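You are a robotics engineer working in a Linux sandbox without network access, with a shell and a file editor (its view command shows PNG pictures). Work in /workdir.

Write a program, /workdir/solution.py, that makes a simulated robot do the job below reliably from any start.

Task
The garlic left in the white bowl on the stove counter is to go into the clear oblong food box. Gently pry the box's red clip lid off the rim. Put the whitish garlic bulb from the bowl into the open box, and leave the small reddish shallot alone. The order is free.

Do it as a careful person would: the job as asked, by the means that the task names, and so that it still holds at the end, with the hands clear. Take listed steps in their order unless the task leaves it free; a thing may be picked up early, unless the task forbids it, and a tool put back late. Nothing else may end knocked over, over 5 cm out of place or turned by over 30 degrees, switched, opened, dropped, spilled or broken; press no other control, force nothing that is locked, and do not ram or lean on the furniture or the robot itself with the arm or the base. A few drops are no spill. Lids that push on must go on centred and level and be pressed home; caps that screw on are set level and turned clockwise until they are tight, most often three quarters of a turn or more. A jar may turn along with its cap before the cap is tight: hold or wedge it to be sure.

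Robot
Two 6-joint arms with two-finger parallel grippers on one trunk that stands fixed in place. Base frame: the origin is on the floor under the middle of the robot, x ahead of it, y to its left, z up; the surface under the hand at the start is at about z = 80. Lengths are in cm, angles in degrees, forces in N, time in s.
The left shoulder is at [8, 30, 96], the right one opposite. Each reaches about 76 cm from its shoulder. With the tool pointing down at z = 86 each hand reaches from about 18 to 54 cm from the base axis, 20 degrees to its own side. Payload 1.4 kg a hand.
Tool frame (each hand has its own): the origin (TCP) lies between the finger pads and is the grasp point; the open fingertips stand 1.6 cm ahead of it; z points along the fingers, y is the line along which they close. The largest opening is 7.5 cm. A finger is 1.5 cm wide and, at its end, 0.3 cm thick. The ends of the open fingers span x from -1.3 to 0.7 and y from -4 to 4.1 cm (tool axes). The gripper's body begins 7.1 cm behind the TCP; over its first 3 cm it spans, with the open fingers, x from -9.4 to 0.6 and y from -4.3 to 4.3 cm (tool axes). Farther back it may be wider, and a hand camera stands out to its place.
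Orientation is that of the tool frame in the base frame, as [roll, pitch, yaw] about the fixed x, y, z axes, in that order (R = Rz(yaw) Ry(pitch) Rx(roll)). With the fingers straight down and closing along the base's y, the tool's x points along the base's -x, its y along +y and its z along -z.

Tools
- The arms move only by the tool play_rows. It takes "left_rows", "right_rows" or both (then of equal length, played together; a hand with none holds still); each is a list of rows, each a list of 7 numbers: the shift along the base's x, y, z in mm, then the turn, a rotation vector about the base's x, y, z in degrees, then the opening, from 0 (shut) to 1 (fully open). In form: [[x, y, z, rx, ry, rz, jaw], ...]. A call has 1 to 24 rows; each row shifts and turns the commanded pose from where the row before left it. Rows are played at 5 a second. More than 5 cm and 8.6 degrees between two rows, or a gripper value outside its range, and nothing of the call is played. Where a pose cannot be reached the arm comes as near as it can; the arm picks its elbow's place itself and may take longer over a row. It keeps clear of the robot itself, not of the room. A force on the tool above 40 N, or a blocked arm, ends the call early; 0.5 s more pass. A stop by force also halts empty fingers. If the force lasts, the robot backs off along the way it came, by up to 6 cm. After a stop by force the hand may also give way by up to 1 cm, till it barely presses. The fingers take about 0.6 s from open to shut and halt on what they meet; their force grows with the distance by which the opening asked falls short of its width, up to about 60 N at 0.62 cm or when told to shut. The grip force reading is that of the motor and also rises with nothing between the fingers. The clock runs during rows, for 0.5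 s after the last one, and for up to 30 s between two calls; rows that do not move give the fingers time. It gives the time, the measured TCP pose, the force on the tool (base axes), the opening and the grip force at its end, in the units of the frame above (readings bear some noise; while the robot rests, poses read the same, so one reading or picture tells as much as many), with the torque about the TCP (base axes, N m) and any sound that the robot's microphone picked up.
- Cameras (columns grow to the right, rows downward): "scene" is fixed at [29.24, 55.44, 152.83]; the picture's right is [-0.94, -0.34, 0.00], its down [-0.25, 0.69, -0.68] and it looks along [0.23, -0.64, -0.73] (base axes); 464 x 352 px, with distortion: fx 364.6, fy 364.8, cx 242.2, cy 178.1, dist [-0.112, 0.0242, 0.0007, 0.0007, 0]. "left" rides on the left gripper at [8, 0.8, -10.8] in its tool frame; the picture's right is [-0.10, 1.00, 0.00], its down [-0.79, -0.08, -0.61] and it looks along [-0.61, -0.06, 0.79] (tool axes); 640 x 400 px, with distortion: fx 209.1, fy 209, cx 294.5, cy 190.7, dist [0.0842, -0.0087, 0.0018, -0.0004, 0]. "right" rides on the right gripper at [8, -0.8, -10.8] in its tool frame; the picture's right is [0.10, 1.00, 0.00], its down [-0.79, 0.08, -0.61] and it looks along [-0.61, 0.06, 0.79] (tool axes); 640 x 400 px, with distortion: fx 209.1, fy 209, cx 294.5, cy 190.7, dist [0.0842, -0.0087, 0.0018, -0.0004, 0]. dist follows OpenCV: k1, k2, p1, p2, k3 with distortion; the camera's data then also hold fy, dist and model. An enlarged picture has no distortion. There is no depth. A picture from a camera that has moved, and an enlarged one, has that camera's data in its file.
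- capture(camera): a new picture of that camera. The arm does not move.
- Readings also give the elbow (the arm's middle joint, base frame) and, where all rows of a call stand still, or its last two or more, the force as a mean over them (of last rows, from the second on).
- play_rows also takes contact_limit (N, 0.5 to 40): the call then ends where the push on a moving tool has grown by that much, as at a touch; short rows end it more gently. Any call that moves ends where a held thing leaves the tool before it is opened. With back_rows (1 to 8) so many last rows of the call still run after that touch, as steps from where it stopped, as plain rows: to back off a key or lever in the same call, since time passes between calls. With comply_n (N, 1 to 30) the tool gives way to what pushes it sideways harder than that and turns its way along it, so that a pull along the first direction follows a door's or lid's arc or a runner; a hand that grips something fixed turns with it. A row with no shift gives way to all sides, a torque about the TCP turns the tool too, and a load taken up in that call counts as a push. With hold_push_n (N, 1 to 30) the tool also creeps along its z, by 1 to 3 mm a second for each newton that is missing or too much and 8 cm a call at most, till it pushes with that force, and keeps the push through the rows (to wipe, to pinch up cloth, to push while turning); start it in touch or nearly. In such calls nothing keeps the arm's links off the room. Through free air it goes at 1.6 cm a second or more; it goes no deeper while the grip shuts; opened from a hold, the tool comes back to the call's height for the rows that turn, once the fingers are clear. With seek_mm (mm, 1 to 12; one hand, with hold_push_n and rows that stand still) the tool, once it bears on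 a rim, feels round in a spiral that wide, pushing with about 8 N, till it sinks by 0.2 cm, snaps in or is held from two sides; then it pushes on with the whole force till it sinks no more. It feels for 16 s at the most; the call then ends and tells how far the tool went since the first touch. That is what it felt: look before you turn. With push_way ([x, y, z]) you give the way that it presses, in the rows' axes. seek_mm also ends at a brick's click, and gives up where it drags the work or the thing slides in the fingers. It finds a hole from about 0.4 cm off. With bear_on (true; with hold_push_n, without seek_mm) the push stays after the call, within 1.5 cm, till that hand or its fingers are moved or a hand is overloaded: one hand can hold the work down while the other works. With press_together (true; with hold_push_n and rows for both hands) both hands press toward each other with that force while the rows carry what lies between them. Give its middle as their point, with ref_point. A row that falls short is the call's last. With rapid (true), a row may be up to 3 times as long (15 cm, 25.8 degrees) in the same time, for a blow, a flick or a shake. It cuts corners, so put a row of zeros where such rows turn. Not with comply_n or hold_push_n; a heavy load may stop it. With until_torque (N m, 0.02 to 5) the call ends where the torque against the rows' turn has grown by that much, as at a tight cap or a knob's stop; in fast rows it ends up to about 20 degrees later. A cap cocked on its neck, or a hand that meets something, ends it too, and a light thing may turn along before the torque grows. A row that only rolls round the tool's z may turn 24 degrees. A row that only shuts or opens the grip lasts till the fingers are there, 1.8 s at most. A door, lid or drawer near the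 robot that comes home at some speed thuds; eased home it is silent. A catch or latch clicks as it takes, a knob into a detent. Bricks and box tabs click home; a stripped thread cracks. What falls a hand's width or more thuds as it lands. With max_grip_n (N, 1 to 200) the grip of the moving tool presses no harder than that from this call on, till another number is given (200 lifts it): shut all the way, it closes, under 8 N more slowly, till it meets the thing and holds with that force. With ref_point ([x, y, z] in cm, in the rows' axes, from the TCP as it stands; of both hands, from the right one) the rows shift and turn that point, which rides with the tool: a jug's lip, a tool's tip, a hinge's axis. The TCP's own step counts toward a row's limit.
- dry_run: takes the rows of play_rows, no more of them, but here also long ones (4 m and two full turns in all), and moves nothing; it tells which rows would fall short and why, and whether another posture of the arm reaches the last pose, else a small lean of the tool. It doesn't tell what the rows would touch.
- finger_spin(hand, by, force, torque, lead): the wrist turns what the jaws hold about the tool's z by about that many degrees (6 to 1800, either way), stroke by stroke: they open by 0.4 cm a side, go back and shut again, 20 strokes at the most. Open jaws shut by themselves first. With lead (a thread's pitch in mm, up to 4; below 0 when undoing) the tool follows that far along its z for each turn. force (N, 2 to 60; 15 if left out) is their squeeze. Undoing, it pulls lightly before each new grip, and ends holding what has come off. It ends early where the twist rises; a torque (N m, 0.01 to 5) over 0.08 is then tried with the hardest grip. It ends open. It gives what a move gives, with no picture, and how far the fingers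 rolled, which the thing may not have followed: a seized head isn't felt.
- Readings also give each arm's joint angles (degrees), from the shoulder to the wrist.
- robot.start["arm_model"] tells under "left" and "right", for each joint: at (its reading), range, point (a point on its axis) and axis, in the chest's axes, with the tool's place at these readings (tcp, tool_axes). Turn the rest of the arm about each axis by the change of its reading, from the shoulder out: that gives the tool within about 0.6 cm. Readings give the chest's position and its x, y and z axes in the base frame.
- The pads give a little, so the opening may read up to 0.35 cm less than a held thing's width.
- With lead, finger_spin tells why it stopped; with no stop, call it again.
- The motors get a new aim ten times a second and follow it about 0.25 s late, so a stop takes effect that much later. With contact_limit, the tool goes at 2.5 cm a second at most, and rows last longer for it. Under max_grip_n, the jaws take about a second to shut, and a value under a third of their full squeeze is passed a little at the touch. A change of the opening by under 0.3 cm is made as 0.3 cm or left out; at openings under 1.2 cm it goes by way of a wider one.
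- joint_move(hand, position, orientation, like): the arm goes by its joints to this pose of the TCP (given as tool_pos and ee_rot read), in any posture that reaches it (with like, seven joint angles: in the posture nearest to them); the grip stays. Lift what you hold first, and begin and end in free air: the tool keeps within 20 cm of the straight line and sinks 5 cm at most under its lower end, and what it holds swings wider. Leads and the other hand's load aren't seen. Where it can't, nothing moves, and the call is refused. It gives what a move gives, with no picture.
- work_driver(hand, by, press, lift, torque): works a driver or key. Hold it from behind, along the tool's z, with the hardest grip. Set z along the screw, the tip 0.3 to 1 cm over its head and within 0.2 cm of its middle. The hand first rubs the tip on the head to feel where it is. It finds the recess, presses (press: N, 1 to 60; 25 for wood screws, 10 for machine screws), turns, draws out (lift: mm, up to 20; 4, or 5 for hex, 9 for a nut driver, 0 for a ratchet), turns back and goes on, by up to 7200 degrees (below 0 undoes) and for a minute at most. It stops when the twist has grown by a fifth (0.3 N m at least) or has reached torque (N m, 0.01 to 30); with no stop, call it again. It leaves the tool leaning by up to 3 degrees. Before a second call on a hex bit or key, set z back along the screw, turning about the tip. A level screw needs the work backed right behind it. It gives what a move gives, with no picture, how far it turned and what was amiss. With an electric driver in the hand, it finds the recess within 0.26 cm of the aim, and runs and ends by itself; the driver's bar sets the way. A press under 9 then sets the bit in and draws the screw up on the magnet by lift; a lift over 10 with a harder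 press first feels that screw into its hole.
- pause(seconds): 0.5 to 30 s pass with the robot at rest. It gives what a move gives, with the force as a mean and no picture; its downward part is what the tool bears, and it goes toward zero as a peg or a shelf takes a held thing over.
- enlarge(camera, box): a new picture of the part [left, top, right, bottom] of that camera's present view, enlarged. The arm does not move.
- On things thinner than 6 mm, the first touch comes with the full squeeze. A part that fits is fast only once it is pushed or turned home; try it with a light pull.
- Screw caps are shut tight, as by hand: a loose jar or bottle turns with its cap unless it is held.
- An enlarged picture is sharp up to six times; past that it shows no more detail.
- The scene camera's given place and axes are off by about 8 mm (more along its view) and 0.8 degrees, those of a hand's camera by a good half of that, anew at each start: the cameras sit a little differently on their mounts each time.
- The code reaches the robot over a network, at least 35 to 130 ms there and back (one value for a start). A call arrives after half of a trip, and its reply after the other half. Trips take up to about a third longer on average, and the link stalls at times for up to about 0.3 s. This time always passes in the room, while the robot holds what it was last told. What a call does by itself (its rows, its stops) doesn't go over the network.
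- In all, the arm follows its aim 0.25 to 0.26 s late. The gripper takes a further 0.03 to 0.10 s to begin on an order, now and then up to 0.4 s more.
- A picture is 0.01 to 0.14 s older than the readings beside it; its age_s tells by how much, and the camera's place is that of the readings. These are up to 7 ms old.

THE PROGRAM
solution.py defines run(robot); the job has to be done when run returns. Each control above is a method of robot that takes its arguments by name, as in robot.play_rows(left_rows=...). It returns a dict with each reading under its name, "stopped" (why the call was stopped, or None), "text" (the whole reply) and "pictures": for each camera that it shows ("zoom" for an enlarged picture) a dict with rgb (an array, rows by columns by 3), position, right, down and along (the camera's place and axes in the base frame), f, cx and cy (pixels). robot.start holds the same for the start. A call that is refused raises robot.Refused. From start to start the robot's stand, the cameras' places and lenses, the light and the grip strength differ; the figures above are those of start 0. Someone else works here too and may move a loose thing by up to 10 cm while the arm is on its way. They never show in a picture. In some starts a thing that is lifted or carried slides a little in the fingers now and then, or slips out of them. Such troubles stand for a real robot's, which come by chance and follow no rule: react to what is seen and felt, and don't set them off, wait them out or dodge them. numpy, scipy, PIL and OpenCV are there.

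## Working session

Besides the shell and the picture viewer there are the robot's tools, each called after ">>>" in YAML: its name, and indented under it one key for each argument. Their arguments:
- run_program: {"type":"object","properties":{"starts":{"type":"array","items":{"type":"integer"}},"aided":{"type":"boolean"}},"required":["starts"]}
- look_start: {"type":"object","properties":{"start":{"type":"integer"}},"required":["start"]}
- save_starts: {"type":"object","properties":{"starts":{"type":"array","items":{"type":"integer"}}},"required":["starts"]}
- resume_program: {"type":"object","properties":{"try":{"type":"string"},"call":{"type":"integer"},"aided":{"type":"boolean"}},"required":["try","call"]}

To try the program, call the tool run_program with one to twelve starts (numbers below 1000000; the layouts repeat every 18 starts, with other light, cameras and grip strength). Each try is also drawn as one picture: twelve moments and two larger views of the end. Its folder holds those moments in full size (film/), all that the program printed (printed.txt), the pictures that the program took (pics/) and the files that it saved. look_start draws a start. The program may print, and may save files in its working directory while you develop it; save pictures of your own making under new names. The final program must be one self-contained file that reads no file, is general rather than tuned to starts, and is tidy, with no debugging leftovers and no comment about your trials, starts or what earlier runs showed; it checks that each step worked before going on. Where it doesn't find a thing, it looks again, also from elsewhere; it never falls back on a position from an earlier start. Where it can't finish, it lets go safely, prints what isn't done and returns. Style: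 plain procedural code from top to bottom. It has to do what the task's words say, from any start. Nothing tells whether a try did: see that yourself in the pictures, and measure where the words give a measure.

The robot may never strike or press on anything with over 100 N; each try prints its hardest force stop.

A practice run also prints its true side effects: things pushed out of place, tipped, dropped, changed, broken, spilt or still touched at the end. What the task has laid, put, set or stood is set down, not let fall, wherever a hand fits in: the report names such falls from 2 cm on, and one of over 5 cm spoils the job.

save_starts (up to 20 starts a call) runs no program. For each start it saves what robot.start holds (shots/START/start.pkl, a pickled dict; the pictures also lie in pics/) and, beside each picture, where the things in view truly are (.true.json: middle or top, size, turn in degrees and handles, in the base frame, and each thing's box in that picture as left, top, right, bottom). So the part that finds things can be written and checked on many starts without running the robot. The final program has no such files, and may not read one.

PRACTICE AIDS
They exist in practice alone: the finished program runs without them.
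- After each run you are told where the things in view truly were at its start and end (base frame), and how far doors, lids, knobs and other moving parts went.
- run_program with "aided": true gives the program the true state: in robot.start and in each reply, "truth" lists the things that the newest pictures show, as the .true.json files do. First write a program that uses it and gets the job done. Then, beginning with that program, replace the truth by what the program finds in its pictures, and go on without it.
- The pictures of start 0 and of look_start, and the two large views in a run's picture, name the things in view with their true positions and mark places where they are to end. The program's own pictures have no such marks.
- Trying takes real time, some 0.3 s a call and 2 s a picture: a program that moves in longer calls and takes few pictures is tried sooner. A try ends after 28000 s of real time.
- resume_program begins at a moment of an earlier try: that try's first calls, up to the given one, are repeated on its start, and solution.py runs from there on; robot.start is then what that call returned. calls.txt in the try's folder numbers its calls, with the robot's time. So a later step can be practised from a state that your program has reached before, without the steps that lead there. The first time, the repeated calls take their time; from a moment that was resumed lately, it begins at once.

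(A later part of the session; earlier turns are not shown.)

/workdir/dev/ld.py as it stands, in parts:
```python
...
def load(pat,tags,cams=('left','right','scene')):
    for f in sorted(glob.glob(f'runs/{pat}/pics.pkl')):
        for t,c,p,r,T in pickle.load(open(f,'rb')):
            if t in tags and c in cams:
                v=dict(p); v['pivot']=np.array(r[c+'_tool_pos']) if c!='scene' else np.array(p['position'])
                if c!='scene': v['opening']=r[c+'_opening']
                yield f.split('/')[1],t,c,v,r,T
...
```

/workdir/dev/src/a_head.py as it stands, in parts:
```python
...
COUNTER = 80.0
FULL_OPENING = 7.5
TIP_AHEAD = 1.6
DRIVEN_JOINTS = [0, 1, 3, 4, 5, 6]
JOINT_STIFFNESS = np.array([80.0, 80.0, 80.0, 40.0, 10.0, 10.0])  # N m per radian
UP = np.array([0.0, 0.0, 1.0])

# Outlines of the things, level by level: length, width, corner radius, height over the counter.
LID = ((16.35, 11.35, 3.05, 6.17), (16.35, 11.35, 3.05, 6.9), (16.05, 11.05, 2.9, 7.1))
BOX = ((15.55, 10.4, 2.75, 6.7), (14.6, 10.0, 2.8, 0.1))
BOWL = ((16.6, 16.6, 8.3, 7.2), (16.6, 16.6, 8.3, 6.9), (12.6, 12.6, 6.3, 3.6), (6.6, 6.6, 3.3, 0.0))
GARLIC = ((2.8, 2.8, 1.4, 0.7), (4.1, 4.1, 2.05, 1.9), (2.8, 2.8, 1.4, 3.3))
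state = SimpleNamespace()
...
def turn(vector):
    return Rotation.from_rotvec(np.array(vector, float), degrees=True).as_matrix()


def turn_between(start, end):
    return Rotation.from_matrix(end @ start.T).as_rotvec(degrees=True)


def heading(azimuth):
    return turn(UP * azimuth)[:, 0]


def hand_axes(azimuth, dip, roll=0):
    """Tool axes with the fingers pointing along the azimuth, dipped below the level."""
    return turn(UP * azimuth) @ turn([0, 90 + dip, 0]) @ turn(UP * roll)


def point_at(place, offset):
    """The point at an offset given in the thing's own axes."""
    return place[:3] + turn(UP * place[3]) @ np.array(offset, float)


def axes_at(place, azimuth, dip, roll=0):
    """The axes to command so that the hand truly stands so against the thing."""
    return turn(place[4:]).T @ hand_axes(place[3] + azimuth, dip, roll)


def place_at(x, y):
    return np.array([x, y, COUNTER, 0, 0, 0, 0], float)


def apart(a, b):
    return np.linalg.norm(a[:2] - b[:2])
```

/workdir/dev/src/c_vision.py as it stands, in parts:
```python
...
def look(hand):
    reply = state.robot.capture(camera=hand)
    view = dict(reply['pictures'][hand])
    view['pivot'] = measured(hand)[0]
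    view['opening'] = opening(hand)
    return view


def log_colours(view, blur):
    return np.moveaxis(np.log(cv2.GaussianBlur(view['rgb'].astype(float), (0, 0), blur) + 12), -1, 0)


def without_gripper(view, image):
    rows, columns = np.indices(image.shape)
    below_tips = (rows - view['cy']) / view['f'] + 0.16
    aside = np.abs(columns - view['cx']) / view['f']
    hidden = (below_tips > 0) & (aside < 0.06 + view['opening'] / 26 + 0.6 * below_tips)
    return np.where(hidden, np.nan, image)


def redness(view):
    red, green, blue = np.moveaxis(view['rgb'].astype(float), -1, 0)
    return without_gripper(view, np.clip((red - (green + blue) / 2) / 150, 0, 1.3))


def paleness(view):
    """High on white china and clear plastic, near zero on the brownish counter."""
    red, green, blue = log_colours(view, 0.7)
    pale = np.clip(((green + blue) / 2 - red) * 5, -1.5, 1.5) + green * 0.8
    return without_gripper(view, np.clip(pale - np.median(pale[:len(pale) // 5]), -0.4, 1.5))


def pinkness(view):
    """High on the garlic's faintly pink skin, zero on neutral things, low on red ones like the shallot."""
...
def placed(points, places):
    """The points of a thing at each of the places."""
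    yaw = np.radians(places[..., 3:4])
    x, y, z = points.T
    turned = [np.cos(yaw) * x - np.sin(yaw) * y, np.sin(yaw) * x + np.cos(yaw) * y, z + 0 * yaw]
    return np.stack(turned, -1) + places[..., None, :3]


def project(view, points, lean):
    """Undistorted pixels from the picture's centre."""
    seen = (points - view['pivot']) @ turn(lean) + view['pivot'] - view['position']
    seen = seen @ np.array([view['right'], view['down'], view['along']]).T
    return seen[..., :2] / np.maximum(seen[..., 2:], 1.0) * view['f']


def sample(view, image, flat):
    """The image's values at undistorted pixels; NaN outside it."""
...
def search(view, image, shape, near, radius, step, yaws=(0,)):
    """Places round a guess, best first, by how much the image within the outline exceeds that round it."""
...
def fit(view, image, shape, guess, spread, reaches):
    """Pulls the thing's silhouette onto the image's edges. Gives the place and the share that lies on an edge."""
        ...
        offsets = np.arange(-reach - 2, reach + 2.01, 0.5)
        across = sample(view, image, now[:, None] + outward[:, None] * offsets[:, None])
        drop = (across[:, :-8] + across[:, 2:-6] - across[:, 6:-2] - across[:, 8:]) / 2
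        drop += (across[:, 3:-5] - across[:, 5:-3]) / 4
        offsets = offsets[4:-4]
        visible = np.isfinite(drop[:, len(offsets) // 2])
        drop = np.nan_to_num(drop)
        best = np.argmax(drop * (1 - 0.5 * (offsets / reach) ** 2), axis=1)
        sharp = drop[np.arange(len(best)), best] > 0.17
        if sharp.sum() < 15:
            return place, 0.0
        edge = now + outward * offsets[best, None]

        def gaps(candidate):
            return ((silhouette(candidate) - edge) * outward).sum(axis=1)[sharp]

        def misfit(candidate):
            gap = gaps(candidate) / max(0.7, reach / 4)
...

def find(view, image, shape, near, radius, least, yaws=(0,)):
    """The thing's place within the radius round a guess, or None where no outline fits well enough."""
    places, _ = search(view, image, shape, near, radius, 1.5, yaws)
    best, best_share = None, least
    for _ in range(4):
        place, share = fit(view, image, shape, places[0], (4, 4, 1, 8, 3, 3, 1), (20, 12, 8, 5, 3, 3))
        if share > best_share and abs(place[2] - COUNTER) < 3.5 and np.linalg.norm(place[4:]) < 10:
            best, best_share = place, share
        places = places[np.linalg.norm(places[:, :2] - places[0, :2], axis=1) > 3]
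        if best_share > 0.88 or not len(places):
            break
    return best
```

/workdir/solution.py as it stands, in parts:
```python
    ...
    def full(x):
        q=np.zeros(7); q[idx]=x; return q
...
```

View /workdir/pics/a.png

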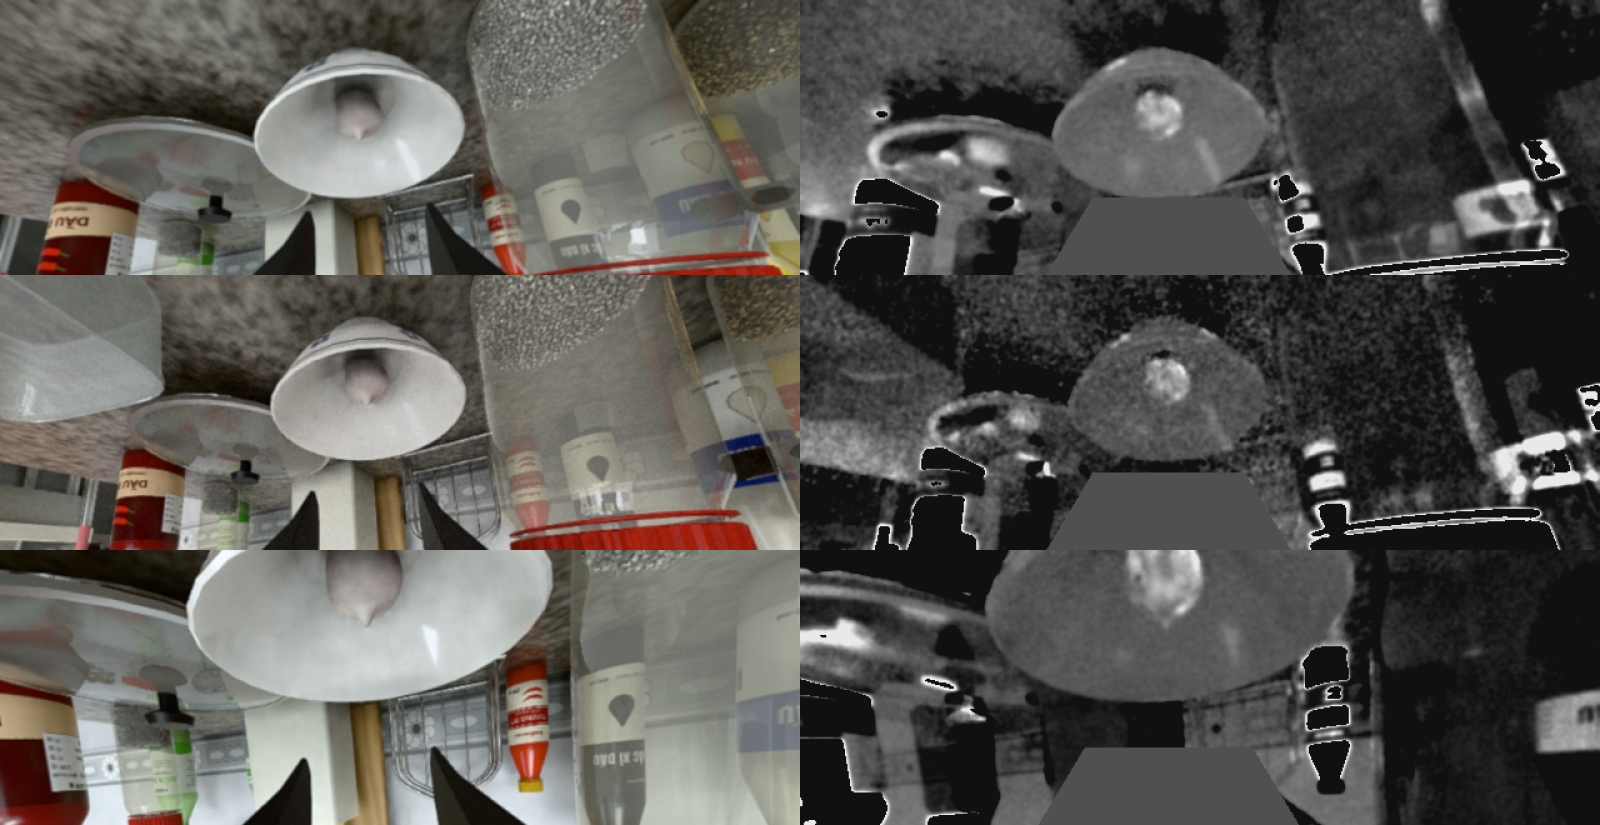

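```bash
cd /workdir; cat > dev/src/b_arms.py <<'E'
# ---------------------------------------------------------------- arms

def measured(hand):
    axes = Rotation.from_euler('xyz', state.reply[hand + '_ee_rot'], degrees=True).as_matrix()
    return np.array(state.reply[hand + '_tool_pos'], float), axes


def opening(hand):
    return state.reply[hand + '_opening']


def forward(hand, angles):
    """The TCP, the tool axes and the Jacobian (metres, radians) at these angles of the driven joints."""
    start = state.robot.start
    model = start['arm_model'][hand]
    rotation, shift = np.array(start['chest axes']).T, np.array(start['chest position'])
    axes, points = [], []
    for joint, angle in zip(DRIVEN_JOINTS, angles):
        axis, point = np.array(model['axis'][joint]), np.array(model['point'][joint])
        axes.append(rotation @ axis)
        points.append(rotation @ point + shift)
        step = turn(axis * (angle - model['at'][joint]))
        shift = shift + rotation @ (point - step @ point)
        rotation = rotation @ step
    tcp = rotation @ model['tcp'] + shift
    jacobian = np.hstack([np.cross(axes, (tcp - points) / 100), axes]).T
    return tcp, rotation @ np.array(model['tool_axes']).T, jacobian


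def inverse(hand, position, axes):
    """The joint angles that come nearest to a pose, and by how much they miss it."""
    low, high = np.array(state.robot.start['arm_model'][hand]['range'])[DRIVEN_JOINTS].T
    now = np.array(state.reply[hand + '_joint angles'])[DRIVEN_JOINTS]

    def misfit(angles):
        tcp, tool, _ = forward(hand, angles)
        return np.r_[tcp - position, 0.3 * turn_between(axes, tool)]

    solved = least_squares(misfit, np.clip(now, low + 0.1, high - 0.1), bounds=(low, high), max_nfev=30)
    return solved.x, np.linalg.norm(solved.fun)


def bearing(hand, point):
    """The direction of a point from the shoulder."""
    x, y = point[:2] - state.robot.start['arm_model'][hand]['point'][0][:2]
    return np.degrees(np.arctan2(y, x))


def within_reach(hand, position, axes):
    return inverse(hand, position + 1.2 * heading(bearing(hand, position)), axes)[1] < 0.15


def steepest(hand, place, position, azimuth, most):
    """The axes with the greatest dip, up to the most, that reach the position."""
    for dip in range(most, 24, -2):
        if within_reach(hand, position, axes_at(place, azimuth, dip)):
            break
    return axes_at(place, azimuth, dip)


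def pushing(hand, position, axes, force):
    """The pose to command so that the soft joints hold this pose while the fingertips push with the force."""
    angles, _ = inverse(hand, position, axes)
    wrench = np.r_[force, np.cross(axes[:, 2] * TIP_AHEAD / 100, force)]
    torques = forward(hand, angles)[2].T @ wrench
    return forward(hand, angles + np.degrees(torques / JOINT_STIFFNESS))[:2]


def move(goals, step=3.0, swing=7.0, hold=0, **options):
    """Moves the hands straight to {hand: (position, axes, jaw)}; None keeps a value. True if it ran to its end."""
    targets, count = {}, 1
    for hand, goal in goals.items():
        before = state.command[hand]
        position, axes, jaw = (old if new is None else new for old, new in zip(before, goal))
        shift, twist = position - before[0], turn_between(before[1], axes)
        count = max(count, int(np.ceil(max(np.linalg.norm(shift) / step, np.linalg.norm(twist) / swing))))
        targets[hand] = (np.array(position, float), axes, float(jaw)), np.r_[shift * 10, twist]
    rows = {hand: [(way / count).tolist() + [goal[2]]] * count + [[0.0] * 6 + [goal[2]]] * hold
            for hand, (goal, way) in targets.items()}
    for first in range(0, count + hold, 24):
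        part = {hand + '_rows': rows[hand][first:first + 24] for hand in rows}
        state.reply = state.robot.play_rows(**part, **options)
        state.popped = state.popped or 'pop' in str(state.reply.get('heard'))
        if state.reply['stopped'] or 'out of reach' in state.reply['text']:
            for hand, (goal, _) in targets.items():
                state.command[hand] = (*measured(hand), goal[2])
            return False
    for hand, (goal, _) in targets.items():
        state.command[hand] = goal
    return True


def go(hand, position=None, axes=None, jaw=None, **options):
    return move({hand: (position, axes, jaw)}, **options)


def nudge(hand, shift, axes=None, jaw=None, **options):
    return go(hand, state.command[hand][0] + shift, axes, jaw, **options)


def advance(hand, position, axes=None, **options):
    """A short move that carries over the present gap between command and tool."""
    return nudge(hand, position - measured(hand)[0], axes, step=1.0, **options)


def settle(hand, position, axes, jaw=None):
    """Goes to a pose and makes up for where the soft joints come to rest."""
    if not go(hand, position, axes, jaw):
        return False
    reached, tool = measured(hand)
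    if np.linalg.norm(position - reached) < 0.25:
        return True
    return nudge(hand, 0.9 * (position - reached), turn(0.7 * turn_between(tool, axes)) @ axes)


def rise(hand, height):
    """Straight up to at least this height over the counter."""
    missing = COUNTER + height - state.command[hand][0][2]
    return missing < 0.5 or nudge(hand, UP * missing)


E
python - <<'E'
import re
s=open('/workdir/dev/src/c_vision.py').read()
s=s.replace("""        sharp = drop[np.arange(len(best)), best] > 0.17
""","""        sharp = visible & (drop[np.arange(len(best)), best] > 0.17)
""")
a=s.index('def find(')
s=s[:a]+'''def find(view, image, shape, near, radius, least, yaws=(0,)):
    """The thing's place within the radius round a guess, or None where no outline fits well enough."""
    places, _ = search(view, image, shape, near, radius, 1.5, yaws)
    guesses = [near]
    while len(places) and len(guesses) < 5:
        guesses.append(places[0])
        places = places[np.linalg.norm(places[:, :2] - places[0, :2], axis=1) > 3]
    best, best_share = None, least
    for guess in guesses:
        place, share = fit(view, image, shape, guess, (4, 4, 1, 8, 3, 3, 1), (20, 12, 8, 5, 3, 3))
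        if share > best_share and abs(place[2] - COUNTER) < 4 and np.linalg.norm(place[4:]) < 12:
            best, best_share = place, share
        if best_share > 0.9:
            break
    return best


def look_at(hand, point, height, most=84, azimuth=None):
    """Takes a picture of a point from this height over it, as steeply as the arm can reach."""
    azimuth = bearing(hand, point) if azimuth is None else azimuth
    for dip in range(most, 30, -3):
        axes, sight = hand_axes(azimuth, dip), hand_axes(azimuth, dip - 12)[:, 2]
        mount = axes @ CAMERA_MOUNT
        position = point + sight * (height + mount[2]) / sight[2] - mount
        if within_reach(hand, position, axes):
            break
    go(hand, position, axes)
    return look(hand)


'''
open('/workdir/dev/src/c_vision.py','w').write(s)
s=open('/workdir/dev/src/a_head.py').read()
s=s.replace("TIP_AHEAD = 1.6\n","TIP_AHEAD = 1.6\nCAMERA_MOUNT = np.array([8.0, 0.0, -10.8])\n")
open('/workdir/dev/src/a_head.py','w').write(s)
E
cat > dev/t_path.py <<'E'
import sys,pickle; sys.path.insert(0,'dev')
for f in 'a_head','b_arms','c_vision': exec(open(f'dev/src/{f}.py').read())
np.set_printoptions(precision=1,suppress=True,linewidth=170)
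st=pickle.load(open('shots/0/start.pkl','rb'))
def reset():
    state.robot=SimpleNamespace(start=st); state.reply=dict(st); state.command={h:(*measured(h),1.) for h in('left','right')}
def path(h,p,R,tag=''):
    p0,R0,_=state.command[h]; w=turn_between(R0,R); n=int(max(np.linalg.norm(p-p0)/3,np.linalg.norm(w)/7))+1; worst=0; jump=0
    for k in range(1,n+1):
        q0=np.array(state.reply[h+'_joint angles'])[DRIVEN_JOINTS]
        q,e=inverse(h,p0+(p-p0)*k/n,turn(w*k/n)@R0); worst=max(worst,e); jump=max(jump,np.abs(q-q0).max())
        state.reply[h+'_joint angles']=np.insert(q,2,0)
    state.command[h]=(np.array(p,float),R,0)
    return f'{tag}:{worst:.1f}/{jump:.0f}'
if __name__=='__main__':
  for c in (51.5,-6),(46.5,-11),(51.5,-11),(42,-16),(46,-20),(55,-18),(52,2),(42,0):
    reset(); lid=place_at(*c); o=[]
    o.append(path('right',np.array([42,-26,101.]),hand_axes(7,84),'R over'))
    o.append(path('right',point_at(lid,[-5,-13,14.6]),hand_axes(65,15,90),'high'))
    o.append(path('right',point_at(lid,[-.8,-12,6.7]),hand_axes(72,3,90),'near'))
    o.append(path('right',point_at(lid,[-.8,-8.8,6.7]),hand_axes(72,3,90),'pinch'))
    o.append(path('right',point_at(lid,[-.8,-11.8,15]),hand_axes(70,12,90),'lift'))
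    o.append(path('right',point_at(lid,[-6,-30,14]),hand_axes(48,20,90),'spot'))
    o.append(path('right',point_at(lid,[-6,-30,1.8]),hand_axes(48,20,90),'down'))
    o.append(path('right',point_at(lid,[-8.5,-33,3.2]),hand_axes(48,20,90),'back'))
    o.append(path('right',point_at(lid,[-8.5,-33,16]),hand_axes(48,20,90),'up'))
    o.append(path('right',point_at(lid,[0,0,21]),hand_axes(25,84,0),'box'))
    o.append(path('left',np.array([40,30,97.]),hand_axes(0,90),'L up'))
    o.append(path('left',point_at(lid,[-5,13,14.6]),hand_axes(-70,15,-90),'high'))
    o.append(path('left',point_at(lid,[-.7,9,5.5]),hand_axes(-76,8,-90),'touch'))
    o.append(path('left',point_at(lid,[-5,13,14.6]),hand_axes(-70,15,-90),'high'))
    o.append(path('left',point_at(lid,[3,22,20]),hand_axes(-18,45,0),'far'))
    print(c,*o)
E
python dev/t_path.py
```

```text
(51.5, -6) R over:0.0/8 high:0.0/21 near:0.0/15 pinch:0.0/3 lift:0.0/19 spot:0.0/4 down:0.0/5 back:0.0/10 up:0.0/5 box:4.7/20 L up:0.0/7 high:0.0/20 touch:0.0/7 high:0.0/7 far:0.0/13
(46.5, -11) R over:0.0/8 high:0.0/15 near:0.0/19 pinch:0.0/18 lift:0.0/31 spot:0.0/6 down:0.0/5 back:0.0/11 up:0.0/5 box:1.9/12 L up:0.0/7 high:0.0/19 touch:0.0/8 high:0.0/8 far:0.0/13
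(51.5, -11) R over:0.0/8 high:0.0/17 near:0.0/19 pinch:0.0/11 lift:0.0/27 spot:0.0/4 down:0.0/5 back:0.0/10 up:0.0/5 box:3.7/17 L up:0.0/7 high:0.0/18 touch:0.0/7 high:0.0/7 far:0.0/12
(42, -16) R over:0.0/8 high:0.0/6 near:0.3/14 pinch:0.0/31 lift:0.0/6 spot:0.0/5 down:0.0/4 back:0.0/8 up:1.0/4 box:0.2/11 L up:0.0/7 high:0.0/18 touch:0.0/8 high:0.0/8 far:0.0/12
(46, -20) R over:0.0/8 high:0.0/6 near:1.2/10 pinch:0.8/2 lift:0.0/8 spot:0.0/4 down:0.0/4 back:0.0/8 up:1.6/5 box:1.0/9 L up:0.0/7 high:0.0/15 touch:0.0/8 high:0.0/8 far:0.0/11
(55, -18) R over:0.0/8 high:0.0/7 near:0.2/25 pinch:0.0/44 lift:0.0/27 spot:0.0/3 down:0.0/4 back:0.0/10 up:0.1/5 box:4.2/8 L up:0.0/7 high:0.0/14 touch:0.0/8 high:0.0/8 far:0.0/11
(52, 2) R over:0.0/8 high:0.0/20 near:0.0/9 pinch:0.0/2 lift:0.0/14 spot:0.0/5 down:0.0/6 back:0.0/7 up:0.0/6 box:7.0/28 L up:0.0/7 high:0.0/22 touch:0.0/8 high:0.0/8 far:0.0/13
(42, 0) R over:0.0/8 high:0.0/23 near:0.0/13 pinch:0.0/3 lift:0.0/18 spot:0.0/8 down:0.0/7 back:0.0/15 up:0.0/7 box:2.7/17 L up:0.0/7 high:0.0/24 touch:0.0/11 high:0.0/11 far:0.0/14
```

```bash
cd /workdir; cat > dev/src/d_steps.py <<'E'
def survey(shape, feature, least, yaws=(0,)):
    """Looks over the counter from one lookout after another. Gives the thing's place, or None, and the last view."""
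    for hand, x, y in LOOKOUTS:
        view = look_at(hand, np.array([x, y, COUNTER]), 21)
        place = find(view, feature(view), shape, place_at(55, 0), 36, least, yaws)
        if place is not None:
            break
        park(hand)
    return place, view


def park(hand):
    rise(hand, 17)
    go(hand, np.array([38.0, 30.0 * SIDE[hand], COUNTER + 20]), hand_axes(0, 80))


# ---------------------------------------------------------------- the lid

def free_spot(view, lid):
    """A bare patch of counter to the right of the box where the right hand can lay the lid."""
    spots = np.array([np.r_[lid[:3] + distance * heading(azimuth), yaw, lid[4:]]
                      for distance in (22, 25) for azimuth in range(-160, -19, 8) for yaw in (-10, -25, -40)])
    patch = np.array([(x, y, 0) for x in np.linspace(-7.5, 7.5, 9) for y in np.linspace(-14, 10, 13)])
    flat = project(view, placed(patch, spots), lid[4:])
    red, green, blue = log_colours(view, 3)
    oddness = 0
    for image, tolerance in ((green, 0.5), (red - green, 0.15), (blue - green, 0.15)):
        values = sample(view, without_gripper(view, image), flat)
        oddness = np.maximum(oddness, np.abs(values - np.nanmedian(values)) / tolerance)
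    clutter = np.where(np.isnan(oddness), 0.15, oddness > 1).mean(axis=1)
    detour = np.linalg.norm(spots[:, :2] - lid[:2] - [0, -22], axis=1) + np.abs(spots[:, 3] + 25) / 5
    for spot in spots[np.argsort(clutter + 0.006 * detour)]:
        behind = point_at(spot, [-2, -13, 3])
        if behind[0] > 35 and within_reach('right', behind, axes_at(spot, 74, 20, 90)):
            return spot
    return None


def hover_pose(hand, lid):
    side = SIDE[hand]
    return point_at(lid, [-5, 13 * side, 14.6]), hand_axes(lid[3] - 66 * side, 15, -90 * side)


def sight_lid(hand, lid):
    """Looks at the lid from over this hand's end of it, following it till it is where it was expected."""
    for _ in range(3):
        go(hand, *hover_pose(hand, lid))
        view = look(hand)
        seen = find(view, redness(view), LID, lid, 14, 0.75, range(-30, 31, 15))
        if seen is None or apart(seen, lid) < 4:
            return seen
        lid = seen
    return None


def reach_lid_end(hand, lid, tip, dip):
    """Brings the fingertips level to a point at this hand's end of the box, after a last look from close by."""
    side = SIDE[hand]
    for azimuth in range(-74 * side, -40 * side, 4 * side):
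        position = point_at(lid, tip) - TIP_AHEAD * hand_axes(lid[3] + azimuth, dip)[:, 2]
        short = position + 3 * side * heading(lid[3] + 90)
        if within_reach(hand, short, axes_at(lid, azimuth - 3 * side, dip, -90 * side)):
            break
    if not settle(hand, short, axes_at(lid, azimuth, dip, -90 * side)):
        return None
    view = look(hand)
    seen, share = fit(view, redness(view), LID, lid, (0.3, 0.3, 0.5, 0.3, 1, 1, 1), (12, 8, 5, 3, 3))
    if share < 0.5 or apart(seen, lid) > 1.2:
        return None
    return azimuth if advance(hand, position + UP * (seen[2] - lid[2])) else None


def leave_lid_end(hand, lid):
    nudge(hand, 4 * SIDE[hand] * heading(lid[3] + 90) + UP, step=2.0)
    go(hand, *hover_pose(hand, lid))


def pinch_lid(lid):
    """The right hand takes the lid's lip between its fingertips."""
    go('right', jaw=0.5, max_grip_n=200)
    if reach_lid_end('right', lid, [-0.3, -7.25, 6.65], 3) is None:
        return False
    go('right', jaw=0, hold=3, max_grip_n=30)
    return holds_lid()


def holds_lid():
    return 0.5 < opening('right') < 1.4


def squeeze(poses, along, force, jaw, **options):
    """Both hands hold their poses and press the box between them."""
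    left = pushing('left', *poses['left'], -force * along)
    right = pushing('right', *poses['right'], force * along - UP)
    return move({'left': (*left, jaw), 'right': (*right, 0)}, step=1.0, swing=2.0, **options)


def pry_lid(lid, force):
    """The left fingers hook under the lip and spread: one keeps its hold on the wall, the other lifts the lid."""
    lid = sight_lid('left', lid)
    if lid is None:
        return
    along = heading(lid[3] + 90)
    azimuth = reach_lid_end('left', lid, [-0.3, 7.5, 5.3], 8)
    if azimuth is not None:
        poses = {hand: measured(hand) for hand in SIDE}
        touch = poses['left']
        squeeze(poses, along, 6, 0)
        poses['left'] = touch[0] - 0.5 * along + 3.7 * UP, axes_at(lid, azimuth, -1, -90)
        squeeze(poses, along, 8, 0)
        squeeze(poses, along, force, 0)
        jaw = 0
        while not state.popped and jaw < 0.26 and holds_lid():
            jaw += 0.044
            squeeze(poses, along, force + 16 * jaw, jaw, hold=1)
        jaw += 0.1 if state.popped else 0
        squeeze(poses, along, 8, jaw)
        poses['left'] = touch[0] - 0.2 * along + 0.5 * UP, touch[1]
        squeeze(poses, along, 5, jaw)
        squeeze(poses, along, 0, jaw)
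    leave_lid_end('left', lid)


def lay_lid(lid, spot):
    """Lifts the loose lid clear of the rim and lays it on the spot, far end first."""
    grip, axes = measured('right')
    offset = turn(UP * -lid[3]) @ (grip - lid[:3]) * [1, 1, 0]
    azimuth = np.degrees(np.arctan2(axes[1, 2], axes[0, 2])) - lid[3]
    spot = np.r_[spot[:2], lid[2], spot[3], lid[4:]]
    carried = (nudge('right', 3.5 * UP, step=1.0)
               and go('right', point_at(lid, offset + [0, -3, 15.5]), axes_at(lid, azimuth - 2, 12, 90), step=1.5)
               and go('right', point_at(spot, offset + 14.5 * UP), axes_at(spot, azimuth, 20, 90), step=2.0, swing=5.0))
    if carried:
        go('right', point_at(spot, offset + 1.8 * UP), step=1.0, max_grip_n=10)
    let_go_of_lid()


def let_go_of_lid():
    go('right', jaw=0.3, hold=2, max_grip_n=200)
    nudge('right', -4 * state.command['right'][1][:, 2], step=1.0)
    rise('right', 15)


def inspect_box(box):
    """The open box's place as the right hand sees it from above, or None, and the view."""
    view = look_at('right', box[:3], 19)
    return find(view, paleness(view), BOX, place_at(*box[:2]), 14, 0.7, range(-45, 46, 15)), view


def open_box():
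    """Pries the lid off and lays it aside. Gives the open box's place, or None."""
    lid, force = None, 14
    for _ in range(ATTEMPTS):
        if lid is None:
            lid, view = survey(LID, redness, 0.75, range(-90, 90, 15))
            if lid is None:
                print('The lid is not to be seen.')
                return None
            spot = free_spot(view, lid)
            if spot is None:
                print('There is no room for the lid.')
                return None
        move({hand: (*hover_pose(hand, lid), 0) for hand in SIDE})
        lid = sight_lid('right', lid)
        if lid is None:
            park('left')
            continue
        if pinch_lid(lid) and not state.popped:
            pry_lid(lid, force)
            force = min(force + 3, 21)
        if not (state.popped and holds_lid()):
            let_go_of_lid()
            continue
        lay_lid(lid, spot)
        box, view = inspect_box(lid)
        if box is not None:
            return box
        covering = find(view, redness(view), LID, lid, 8, 0.75, range(-30, 31, 15))
        if covering is None:
            return lid
        lid = covering
    print('The lid did not come off.')
    return None


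# ---------------------------------------------------------------- the garlic

def spot_garlic(view, place, floor, radius):
    """The garlic's place on a floor of this height, within the radius round a place, or None."""
    places, scores = search(view, pinkness(view), GARLIC, place + np.r_[0, 0, floor, 0, 0, 0, 0], radius, 0.3)
    return places[0] if scores[0] > 0.25 else None


def sight_bowl(bowl):
    """Looks into the bowl with the left hand, first from well back. Gives its place, or None, and the view."""
    for height, most in ((20, 45), (16, 57), (16, 57)):
        view = look_at('left', bowl[:3] + 2 * UP, height, most)
        seen = find(view, paleness(view), BOWL, bowl, 14, 0.75)
        if seen is None or (most > 45 and apart(seen, bowl) < 3):
            break
        bowl = seen
    return seen, view


def grip_garlic(garlic, bowl):
    """Takes the garlic with the left hand and lifts it. Gives the TCP's height over its underside, or None."""
    centre = garlic[:3] + 2.1 * UP
    azimuth = bearing('left', centre) - garlic[3]
    ahead = heading(bearing('left', centre))
    over = np.r_[centre[:2], bowl[2] + 11.3] - 2 * ahead
    axes = steepest('left', garlic, centre, azimuth, 56)
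    high_axes = steepest('left', garlic, over, azimuth, 56)
    settle('left', over, high_axes, 0.85)
    view = look('left')
    seen, share = fit(view, paleness(view), BOWL, bowl, (1, 1, 0.5, 1, 1, 1, 1), (12, 8, 5, 3, 3))
    if share < 0.4 or apart(seen, bowl) > 1.5:
        return None
    advance('left', centre - 0.8 * UP, axes)
    go('left', jaw=0, hold=5, max_grip_n=20)
    height = measured('left')[0][2] - garlic[2]
    if not holds_garlic():
        go('left', jaw=0.85, hold=2, max_grip_n=200)
    go('left', over, high_axes, step=1.5)
    return height if holds_garlic() else None


def holds_garlic():
    return 3.2 < opening('left') < 5.2 and state.command['left'][2] == 0


def sight_box(box):
    """The box's place as the left hand sees it from beside it, or None."""
    for height in (11.5, 11.5, 16):
        view = look_at('left', box[:3], height, 48, box[3] - 15)
        seen = find(view, paleness(view), BOX, box, 14, 0.7, range(-45, 46, 15))
        if not holds_garlic():
            return None
        if seen is not None and apart(seen, box) < 4:
            return seen
        box = box if seen is None else seen
    return None


def set_garlic_down(box, height):
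    """Lowers the held garlic onto the floor of the box and lets go of it."""
    over, down = point_at(box, [0.6, 0, 11]), point_at(box, [0.6, 0, height - 0.3])
    high_axes = steepest('left', box, over, -15, 54)
    settle('left', over, high_axes)
    if holds_garlic():
        advance('left', down, steepest('left', box, down, -15, 54))
    go('left', jaw=min(opening('left') / FULL_OPENING + 0.15, 1), hold=2, max_grip_n=200)
    go('left', over + UP, high_axes, step=1.5)


def move_garlic(bowl, box):
    """Carries the garlic from the bowl into the box. True once it is seen to lie there."""
    for _ in range(ATTEMPTS):
        if bowl is None:
            park('left')
            bowl, _ = survey(BOWL, paleness, 0.8)
            park('right')
            if bowl is None:
                print('The bowl is not to be seen.')
                return False
        go('left', jaw=0, max_grip_n=200)
        bowl, view = sight_bowl(bowl)
        if bowl is None:
            continue
        garlic = spot_garlic(view, bowl, 1.4, 4.5)
        height = None if garlic is None else grip_garlic(garlic, bowl)
        if height is None:
            continue
        seen = sight_box(np.r_[box[:2], bowl[2], box[3], bowl[4:]])
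        if seen is None:
            continue
        set_garlic_down(seen, height)
        park('left')
        box, view = inspect_box(seen)
        park('right')
        if box is not None and spot_garlic(view, box, 0.4, 6) is not None:
            return True
        box = seen
    return False


# ---------------------------------------------------------------- the job

def run(robot):
    state.robot, state.reply, state.popped = robot, robot.start, False
    state.command = {hand: (*measured(hand), 1.0) for hand in SIDE}
    move({hand: (measured(hand)[0] + 8 * UP, None, 0) for hand in SIDE})
    bowl, _ = survey(BOWL, paleness, 0.8)
    box = open_box()
    if box is None:
        return
    park('right')
    print(move_garlic(bowl, box))
E
python - <<'E'
s=open('/workdir/dev/src/a_head.py').read()
s=s.replace("UP = np.array([0.0, 0.0, 1.0])\n","""UP = np.array([0.0, 0.0, 1.0])
SIDE = {'left': 1, 'right': -1}
LOOKOUTS = (('right', 44, -26), ('left', 48, 16), ('right', 50, -8), ('left', 44, 0))
ATTEMPTS = 6
""")
open('/workdir/dev/src/a_head.py','w').write(s)
E
cat > dev/src/shim.py <<'E'


# ======== dev shim (not part of the final program)
import pickle as _pk, sys as _sys
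np.set_printoptions(precision=1, suppress=True, linewidth=170)
_T={}; _P=[]; _NAME={LID:'food box lid',BOX:'food box',BOWL:'serving bowl',GARLIC:'garlic bulb'}; _LOG=[]
def _log(*a): _LOG.append(' '.join(str(x) for x in a))
def _who():
    f=_sys._getframe(2); o=[]
    while f and len(o)<1:
        n=f.f_code.co_name
        if n not in('go','nudge','advance','settle','look_at','squeeze','find','rise') and not n.startswith(('_','<')): o.append(n)
        f=f.f_back
    return '<'.join(o)
def _tr(n):
    t=_T.get(n); return np.array(t['centre']) if t else np.full(3,np.nan)
def _brief():
    return ' '.join(f"{k}{_tr(n)}y{_T.get(n,{}).get('yaw')}t{_T.get(n,{}).get('tilt')}" for k,n in(('B','food box'),('L','food box lid')))+f" G{_tr('garlic bulb')}"
class _R:
    def __init__(s,r): s.r=r; s.start=r.start; s.Refused=r.Refused
    def __getattr__(s,n):
        def _call(**k):
            o=getattr(s.r,n)(**k)
            for t in o.get('truth',[]) or []: _T[t['name']]=t
            return o
        return _call
_look,_find,_fit,_move,_search,_run=look,find,fit,move,search,run
def _look2(h):
    v=_look(h); _P.append((f'{len(_P)}{_who()}',h,v,{k:x for k,x in state.reply.items() if k not in('pictures','truth')},dict(_T))); _log('look',_P[-1][0],h); return v
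_sh=[]
def _fit2(v,im,shape,*a):
    p,s=_fit(v,im,shape,*a); _sh.append(round(float(s),2))
    if _sys._getframe(1).f_code.co_name!='find': _log('  fit',_NAME[shape],p-np.r_[_tr(_NAME[shape])[:2],80,0,0,0,0],'d',(p-a[0])[:3],_sh[-1])
    return p,s
def _find2(v,im,shape,*a):
    _sh.clear(); p=_find(v,im,shape,*a); _log('  find',_NAME[shape],None if p is None else p-np.r_[np.nan_to_num(_tr(_NAME[shape])[:2]),80,0,0,0,0],_sh); return p
def _search2(v,im,shape,*a):
    P,S=_search(v,im,shape,*a)
    if shape==GARLIC: _log('  garlic',P[0,:2]-np.nan_to_num(_tr('garlic bulb')[:2]),'from centre',P[0,:2]-a[0][:2],round(float(S[0]),2))
    return P,S
def _move2(g,*a,**k):
    ok=_move(g,*a,**k); r=state.reply
    why='' if ok else ' STOP '+str(r['stopped'] or [l for l in r['text'].split('\n') if 'reach' in l])[:150]
    _log(f"{r['time']:.1f}",_who(),*[f"{h[0]}{measured(h)[0]} o{opening(h)} F{np.array(r[h+'_wrist_force'])}" for h in g],r.get('heard') or '',_brief(),why)
    if why: print(f"{r['time']:.0f}",_who(),why[:110])
    if r.get('heard'): print(f"{r['time']:.0f}",_who(),r['heard'],opening('left'))
    return ok
look,find,fit,move,search=_look2,_find2,_fit2,_move2,_search2
def run(robot):
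    for t in robot.start.get('truth',[]) or []: _T[t['name']]=t
    try: _run(_R(robot))
    finally:
        _pk.dump(_P,open('pics.pkl','wb')); open('log.txt','w').write('\n'.join(_LOG)+'\n'); print('t',state.reply['time'],'looks',len(_P))
E
cat > dev/mk.sh <<'E'
#!/bin/bash
cd /workdir/dev/src; cat a_head.py b_arms.py c_vision.py d_steps.py "$@" > /workdir/solution.py; python -m pyflakes /workdir/solution.py 2>/dev/null; python -c "import ast;ast.parse(open('/workdir/solution.py').read())"
E
dev/mk.sh shim.py
```

```text
(no output)
```

>>> run_program:
  starts: [3]
  aided: true

```text
start 3: the program ran to its end; ended at 88 s after 64 calls; force stops 0; side effects: none; picture: runs/021_start3/film.png
truly, at the start (base frame, cm): food box middle [51.5, -6.0, 83.4], turned -90.0 degrees; garlic bulb middle [68.5, 11.4, 83.5], turned -90.0 degrees; shallot middle [47.5, 30.0, 81.7], turned -90.0 degrees; tomato sauce bottle middle [63.0, 36.2, 91.8], turned -90.0 degrees; food box lid middle [51.5, -6.0, 86.6], turned -90.0 degrees; sugar jar middle [68.0, 25.5, 90.7], turned -90.0 degrees; sugar jar lid middle [68.0, 25.5, 100.5], turned -90.0 degrees; annatto oil bottle middle [71.0, -28.5, 91.8], turned -90.0 degrees; serving bowl middle [68.5, 11.4, 83.6], turned -90.0 degrees; stock powder jar middle [74.0, 40.8, 91.2], turned -90.0 degrees; stock powder jar lid middle [74.0, 40.8, 101.5], turned -90.0 degrees; pan lid middle [71.5, -8.6, 85.6], turned -90.0 degrees; brown plate middle [71.5, -8.6, 81.7], turned -90.0 degrees
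truly, at the end (base frame, cm): food box middle [51.1, -5.7, 83.4], turned -91.0 degrees; garlic bulb middle [52.3, -6.1, 82.5], turned -97.0 degrees; shallot middle [47.5, 30.0, 81.7], turned -90.0 degrees; food box lid middle [50.4, -25.6, 80.5], turned -116.0 degrees; tomato sauce bottle middle [63.0, 36.2, 91.8], turned -90.0 degrees; sugar jar lid middle [68.0, 25.5, 100.5], turned -90.0 degrees; sugar jar middle [68.0, 25.5, 90.7], turned -90.0 degrees; annatto oil bottle middle [71.0, -28.5, 91.8], turned -90.0 degrees; stock powder jar lid middle [74.0, 40.8, 101.5], turned -90.0 degrees; stock powder jar middle [74.0, 40.8, 91.2], turned -90.0 degrees; serving bowl middle [68.5, 11.4, 83.6], turned -90.0 degrees; pan lid middle [71.5, -8.6, 85.6], turned -90.0 degrees; brown plate middle [71.5, -8.6, 81.7], turned -90.0 degrees
27 pry_lid pop 1.04
True
t 87.8 looks 12
```

```bash
cd /workdir; cut -c1-200 runs/021_start3/log.txt | sed 's/ G\[.*\] *$//' | head -90
```

```text
1.2 run l[39.9 29.8 95.9] o0.0 F[-1.4  0.2 -2.6] r[ 39.8 -29.9  95.9] o0.0 F[ 2.1  1.  -2.1]  B[51.5 -6.  83.4]y-90.0t0 L[51.5 -6.  86.6]y-90.0t0
2.4 survey r[ 42.9 -26.3 101.1] o0.0 F[-7.5 -1.1 -4.3]  B[51.5 -6.  83.4]y-90.0t0 L[51.5 -6.  86.6]y-90.0t0
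look 0survey right
  find serving bowl [ 0.3 -0.1  0.5 -1.2  0.3  4.4 -0. ] [0.23, 0.88, 0.88, 0.67, 0.89]
3.6 survey r[ 43.  -26.3 101.2] o0.0 F[-5.5 -0.9 -2.5]  B[51.5 -6.  83.4]y-90.0t0 L[51.5 -6.  86.6]y-90.0t0
look 1survey right
  find food box lid [ 0.9  0.4  0.4 -0.7 -0.1  3.4  0. ] [1.0]
7.3 open_box l[48.   7.7 95.4] o0.0 F[0.  0.  3.3] r[ 47.6 -18.6  95.5] o0.0 F[ 2.  -0.5  1.5]  B[51.5 -6.  83.4]y-90.0t0 L[51.5 -6.  86.6]y-90.0t0
8.0 sight_lid r[ 47.5 -18.6  95.5] o0.0 F[-0.3  0.7  1.5]  B[51.5 -6.  83.4]y-90.0t0 L[51.5 -6.  86.6]y-90.0t0
look 2sight_lid right
  find food box lid [-0.3 -0.3  1.1 -0.1  0.7  3.1 -0. ] [1.0]
9.2 pinch_lid r[ 47.3 -18.5  95.3] o3.81 F[ 0.5 -0.1  1.1]  B[51.5 -6.  83.4]y-90.0t0 L[51.5 -6.  86.6]y-90.0t0
10.3 reach_lid_end r[ 50.5 -18.2  88.2] o3.81 F[-5.1  0.1  3.2]  B[51.5 -6.  83.4]y-90.0t0 L[51.5 -6.  86.6]y-90.0t0
11.1 reach_lid_end r[ 50.4 -18.1  87.9] o3.81 F[-2.2 -0.9  1.7]  B[51.5 -6.  83.4]y-90.0t0 L[51.5 -6.  86.6]y-90.0t0
look 3reach_lid_end right
  fit food box lid [-0.5  0.   1.1 -0.1  1.   3.6 -0.4] d [-0.2  0.3  0. ] 0.96
12.6 reach_lid_end r[ 50.4 -15.   88.1] o3.81 F[ 0.8 -1.2  1.9]  B[51.5 -5.8 83.4]y-90.0t0 L[51.5 -5.8 86.6]y-90.0t0
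15.2 pinch_lid r[ 50.3 -15.   87.8] o0.89 F[ 0.5 -0.2  1.3]  B[51.5 -5.7 83.5]y-90.0t1 L[51.5 -5.6 86.8]y-90.0t1
16.0 sight_lid l[46.4  6.8 95.3] o0.0 F[ 5.   0.  -2.8]  B[51.5 -5.7 83.5]y-90.0t1 L[51.5 -5.6 86.8]y-90.0t1
look 4sight_lid left
  find food box lid [-2.4  0.5  1.7 -2.2  3.1  3.6  0.1] [1.0]
17.3 reach_lid_end l[48.9  6.9 87.7] o0.0 F[-5.3  0.3  3.5]  B[51.5 -5.7 83.5]y-90.0t1 L[51.5 -5.6 86.8]y-90.0t1
18.1 reach_lid_end l[48.8  6.9 87.3] o0.0 F[-1.7 -0.1  2.8]  B[51.5 -5.7 83.5]y-90.0t1 L[51.5 -5.6 86.8]y-90.0t1
look 5reach_lid_end left
  fit food box lid [-2.5  0.4  1.  -2.2  2.3  4.2  0.3] d [-0.1 -0.2 -0.7] 1.0
19.4 reach_lid_end l[48.5  4.3 86.5] o0.0 F[-2.5  1.1  2.9]  B[51.5 -5.7 83.5]y-90.0t1 L[51.5 -5.6 86.8]y-90.0t1
20.4 pry_lid l[48.4  4.  86.5] o0.0 F[-1.   4.  -0.1] r[ 50.2 -14.7  87.9] o0.89 F[ 0.9 -5.1  1.5]  B[51.5 -5.6 83.5]y-90.0t1 L[51.5 -5.6 86.8]y-90.0t1
22.6 pry_lid l[48.   3.9 88.5] o0.0 F[-3.3  9.3 -1. ] r[ 50.3 -14.8  88. ] o0.93 F[ 1.4 -7.   0.2]  B[51.4 -5.4 84.7]y-90.0t7 L[51.5 -5.8 88. ]y-90.0t7
23.6 pry_lid l[47.7  3.7 88.8] o0.0 F[-3.9 13.1 -3.4] r[ 50.2 -14.6  88.1] o0.93 F[  3.  -11.8  -2.9]  B[51.3 -5.4 85. ]y-89.0t7 L[51.4 -5.8 88.2]y-89.0t7
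24.6 pry_lid l[47.7  3.7 88.8] o0.41 F[-0.9 13.3 -2.1] r[ 50.3 -14.6  88. ] o0.93 F[  1.9 -12.9   0.8]  B[51.3 -5.5 84.8]y-89.0t6 L[51.4 -5.8 88.1]y-89.0t6
25.6 pry_lid l[47.5  3.6 88.8] o0.63 F[-2.8 15.4 -2.5] r[ 50.2 -14.6  88. ] o0.93 F[  1.6 -14.2  -1.4]  B[51.1 -5.5 84.7]y-88.0t6 L[51.2 -5.8 88. ]y-88.0t6
26.6 pry_lid l[47.5  3.6 88.8] o1.04 F[-0.5 16.1 -2.9] r[ 50.3 -14.6  88.1] o0.93 F[  1.1 -14.6   1.3] pop B[51.2 -5.6 84.6]y-88.0t6 L[51.3 -5.8 88.1]y-88.0t6
27.8 pry_lid l[47.5  3.8 88.8] o1.7 F[ 0.7  7.3 -5.2] r[ 50.3 -14.9  88. ] o0.96 F[ 2.4 -7.5  1. ]  B[51.2 -5.6 84.4]y-88.0t5 L[51.3 -5.8 88.2]y-88.0t7
29.4 pry_lid l[48.   3.8 87.3] o1.7 F[2.4 3.4 0.3] r[ 50.4 -14.8  88. ] o0.93 F[-0.9 -4.9  2.8]  B[51.3 -5.8 83.6]y-87.0t2 L[51.4 -5.7 87.9]y-88.0t5
30.4 pry_lid l[48.5  4.2 87.3] o1.74 F[-2.3  0.4  2.5] r[ 50.5 -15.   87.9] o0.93 F[ 0.2 -0.2  0.8]  B[51.5 -5.7 83.5]y-89.0t1 L[51.4 -5.7 87.7]y-89.0t5
31.6 leave_lid_end l[48.8  8.  87.4] o1.74 F[ 2.5 -1.5 -3.4]  B[51.5 -5.6 83.4]y-89.0t0 L[51.4 -5.7 87.7]y-89.0t5
33.1 leave_lid_end l[44.9  8.3 96.2] o1.74 F[ 6.7  0.4 -3.8]  B[51.5 -5.6 83.4]y-89.0t0 L[51.4 -5.7 87.7]y-89.0t4
34.5 lay_lid r[ 50.4 -15.1  90.5] o0.93 F[ 5.6 -0.3 -6.6]  B[51.4 -5.6 83.4]y-89.0t0 L[51.3 -5.7 90.1]y-89.0t4
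36.1 lay_lid r[ 50.1 -17.7  96. ] o0.89 F[ 1.4  0.8 -4.3]  B[51.4 -5.6 83.4]y-89.0t0 L[50.7 -8.  94. ]y-90.0t9
38.5 lay_lid r[ 45.9 -35.   95.4] o0.89 F[ 0.9  0.7 -2.6]  B[51.4 -5.6 83.4]y-89.0t0 L[ 49.9 -25.6  92.7]y-112.0t15
41.7 lay_lid r[ 45.8 -35.1  83.5] o0.93 F[-0.4  0.4  2.8]  B[51.4 -5.6 83.4]y-89.0t0 L[ 50.6 -25.5  81.7]y-115.0t8
43.1 let_go_of_lid r[ 45.7 -35.   83.3] o2.22 F[-2.1  1.3  1. ]  B[51.4 -5.6 83.4]y-89.0t0 L[ 50.5 -25.5  81.2]y-116.0t5
44.6 let_go_of_lid r[ 42.9 -37.5  83.5] o2.22 F[ 1.   0.3 -1.7]  B[51.4 -5.6 83.4]y-89.0t0 L[ 50.4 -25.6  80.5]y-116.0t0
46.0 let_go_of_lid r[ 43.  -37.7  94.3] o2.22 F[ 0.3  0.7 -3.1]  B[51.4 -5.6 83.4]y-89.0t0 L[ 50.4 -25.6  80.5]y-116.0t0
49.3 inspect_box r[ 47.   -8.3 100.1] o2.22 F[-3.4 -1.3 -1.6]  B[51.4 -5.6 83.4]y-89.0t0 L[ 50.4 -25.6  80.5]y-116.0t0
look 6inspect_box right
  find food box [ 0.2  1.2  0.9  0.5 -2.8  4.1  0.2] [0.35, 0.55, 1.0]
51.8 park r[ 38.1 -29.8  99.8] o2.22 F[7.1 0.6 2.5]  B[51.4 -5.6 83.4]y-89.0t0 L[ 50.4 -25.6  80.5]y-116.0t0
52.8 move_garlic l[44.8  8.3 96.2] o0.0 F[ 3.   0.1 -2. ]  B[51.4 -5.6 83.4]y-89.0t0 L[ 50.4 -25.6  80.5]y-116.0t0
55.9 sight_bowl l[ 49.1  17.3 101.8] o0.0 F[-1.4  0.9 -2.5]  B[51.4 -5.6 83.4]y-89.0t0 L[ 50.4 -25.6  80.5]y-116.0t0
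look 7sight_bowl left
  find serving bowl [-1.9 -0.5  1.9 -2.2  2.6  4.1  0. ] [0.99]
57.4 sight_bowl l[ 57.7  13.9 100. ] o0.0 F[-3.4  2.  -3.7]  B[51.4 -5.6 83.4]y-89.0t0 L[ 50.4 -25.6  80.5]y-116.0t0
look 8sight_bowl left
  find serving bowl [-1.1 -0.5  2.3 -2.3  2.7  4.   0. ] [1.0]
  garlic [-1.1 -0.2] from centre [0.  0.3] 0.55
59.1 grip_garlic l[65.5 11.7 94. ] o6.4 F[-13.9   3.9  -4.2]  B[51.4 -5.6 83.4]y-89.0t0 L[ 50.4 -25.6  80.5]y-116.0t0
59.9 grip_garlic l[65.4 11.8 93.8] o6.4 F[-10.9   2.2  -2.3]  B[51.4 -5.6 83.4]y-89.0t0 L[ 50.4 -25.6  80.5]y-116.0t0
look 9grip_garlic left
  fit serving bowl [-0.5 -0.2  1.8 -2.4  2.5  3.2  0.1] d [ 0.6  0.3 -0.5] 0.97
62.4 grip_garlic l[67.3 11.2 85.2] o6.4 F[-1.7 -0.3  1.3]  B[51.4 -5.6 83.4]y-89.0t0 L[ 50.4 -25.6  80.5]y-116.0t0
65.4 grip_garlic l[67.6 11.1 85. ] o4.11 F[ 4.  -1.1  1.2]  B[51.4 -5.6 83.4]y-89.0t0 L[ 50.4 -25.6  80.5]y-116.0t0
67.4 grip_garlic l[65.2 11.9 91.8] o4.11 F[ 0.4  0.4 -3.2]  B[51.4 -5.6 83.4]y-89.0t0 L[ 50.4 -25.6  80.5]y-116.0t0
69.8 sight_box l[45.5 -2.8 93.3] o4.11 F[ 6.2 -5.5  0.8]  B[51.4 -5.6 83.4]y-89.0t0 L[ 50.4 -25.6  80.5]y-116.0t0
look 10sight_box left
  find food box [-1.6 -0.9  1.2 -0.1  4.5  1.4 -0.2] [0.22, 0.38, 0.9, 0.28, 0.56]
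71.6 set_garlic_down l[50.3 -6.2 92.3] o4.11 F[-10.6   8.6  -2.8]  B[51.4 -5.6 83.4]y-89.0t0 L[ 50.4 -25.6  80.5]y-116.0t0
72.4 set_garlic_down l[50.4 -6.5 92.2] o4.11 F[-6.3  5.3 -1.5]  B[51.4 -5.6 83.4]y-89.0t0 L[ 50.4 -25.6  80.5]y-116.0t0
75.0 set_garlic_down l[50.9 -7.  83.8] o4.11 F[ 0.4 -0.5  3.3]  B[51.4 -5.6 83.4]y-89.0t0 L[ 50.4 -25.6  80.5]y-116.0t0
76.3 set_garlic_down l[50.9 -6.9 83.6] o5.22 F[-1.8  1.1  2.6]  B[51.3 -5.7 83.4]y-90.0t0 L[ 50.4 -25.6  80.5]y-116.0t0
78.6 set_garlic_down l[50.4 -6.3 92.2] o5.22 F[-5.   5.4 -3. ]  B[51.1 -5.7 83.4]y-91.0t0 L[ 50.4 -25.6  80.5]y-116.0t0
79.6 park l[50.4 -6.3 97.8] o5.22 F[-9.2  9.1 -3.8]  B[51.1 -5.7 83.4]y-91.0t0 L[ 50.4 -25.6  80.5]y-116.0t0
82.8 park l[38.2 30.2 99.5] o5.22 F[-1.7 -0.4 -2.7]  B[51.1 -5.7 83.4]y-91.0t0 L[ 50.4 -25.6  80.5]y-116.0t0
85.1 inspect_box r[ 45.8  -8.6 100.4] o2.22 F[-9.2 -4.8 -4.9]  B[51.1 -5.7 83.4]y-91.0t0 L[ 50.4 -25.6  80.5]y-116.0t0
look 11inspect_box right
  find food box [ 0.2  1.3  0.9 -1.3 -2.6  3.7  0.3] [0.26, 0.49, 0.47, 0.47, 1.0]
87.8 park r[ 38.2 -29.7  99.8] o2.22 F[5.7 0.4 1.6]  B[51.1 -5.7 83.4]y-91.0t0 L[ 50.4 -25.6  80.5]y-116.0t0
  garlic [-0.1  1.4] from centre [ 0.9 -0.3] 0.34
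```

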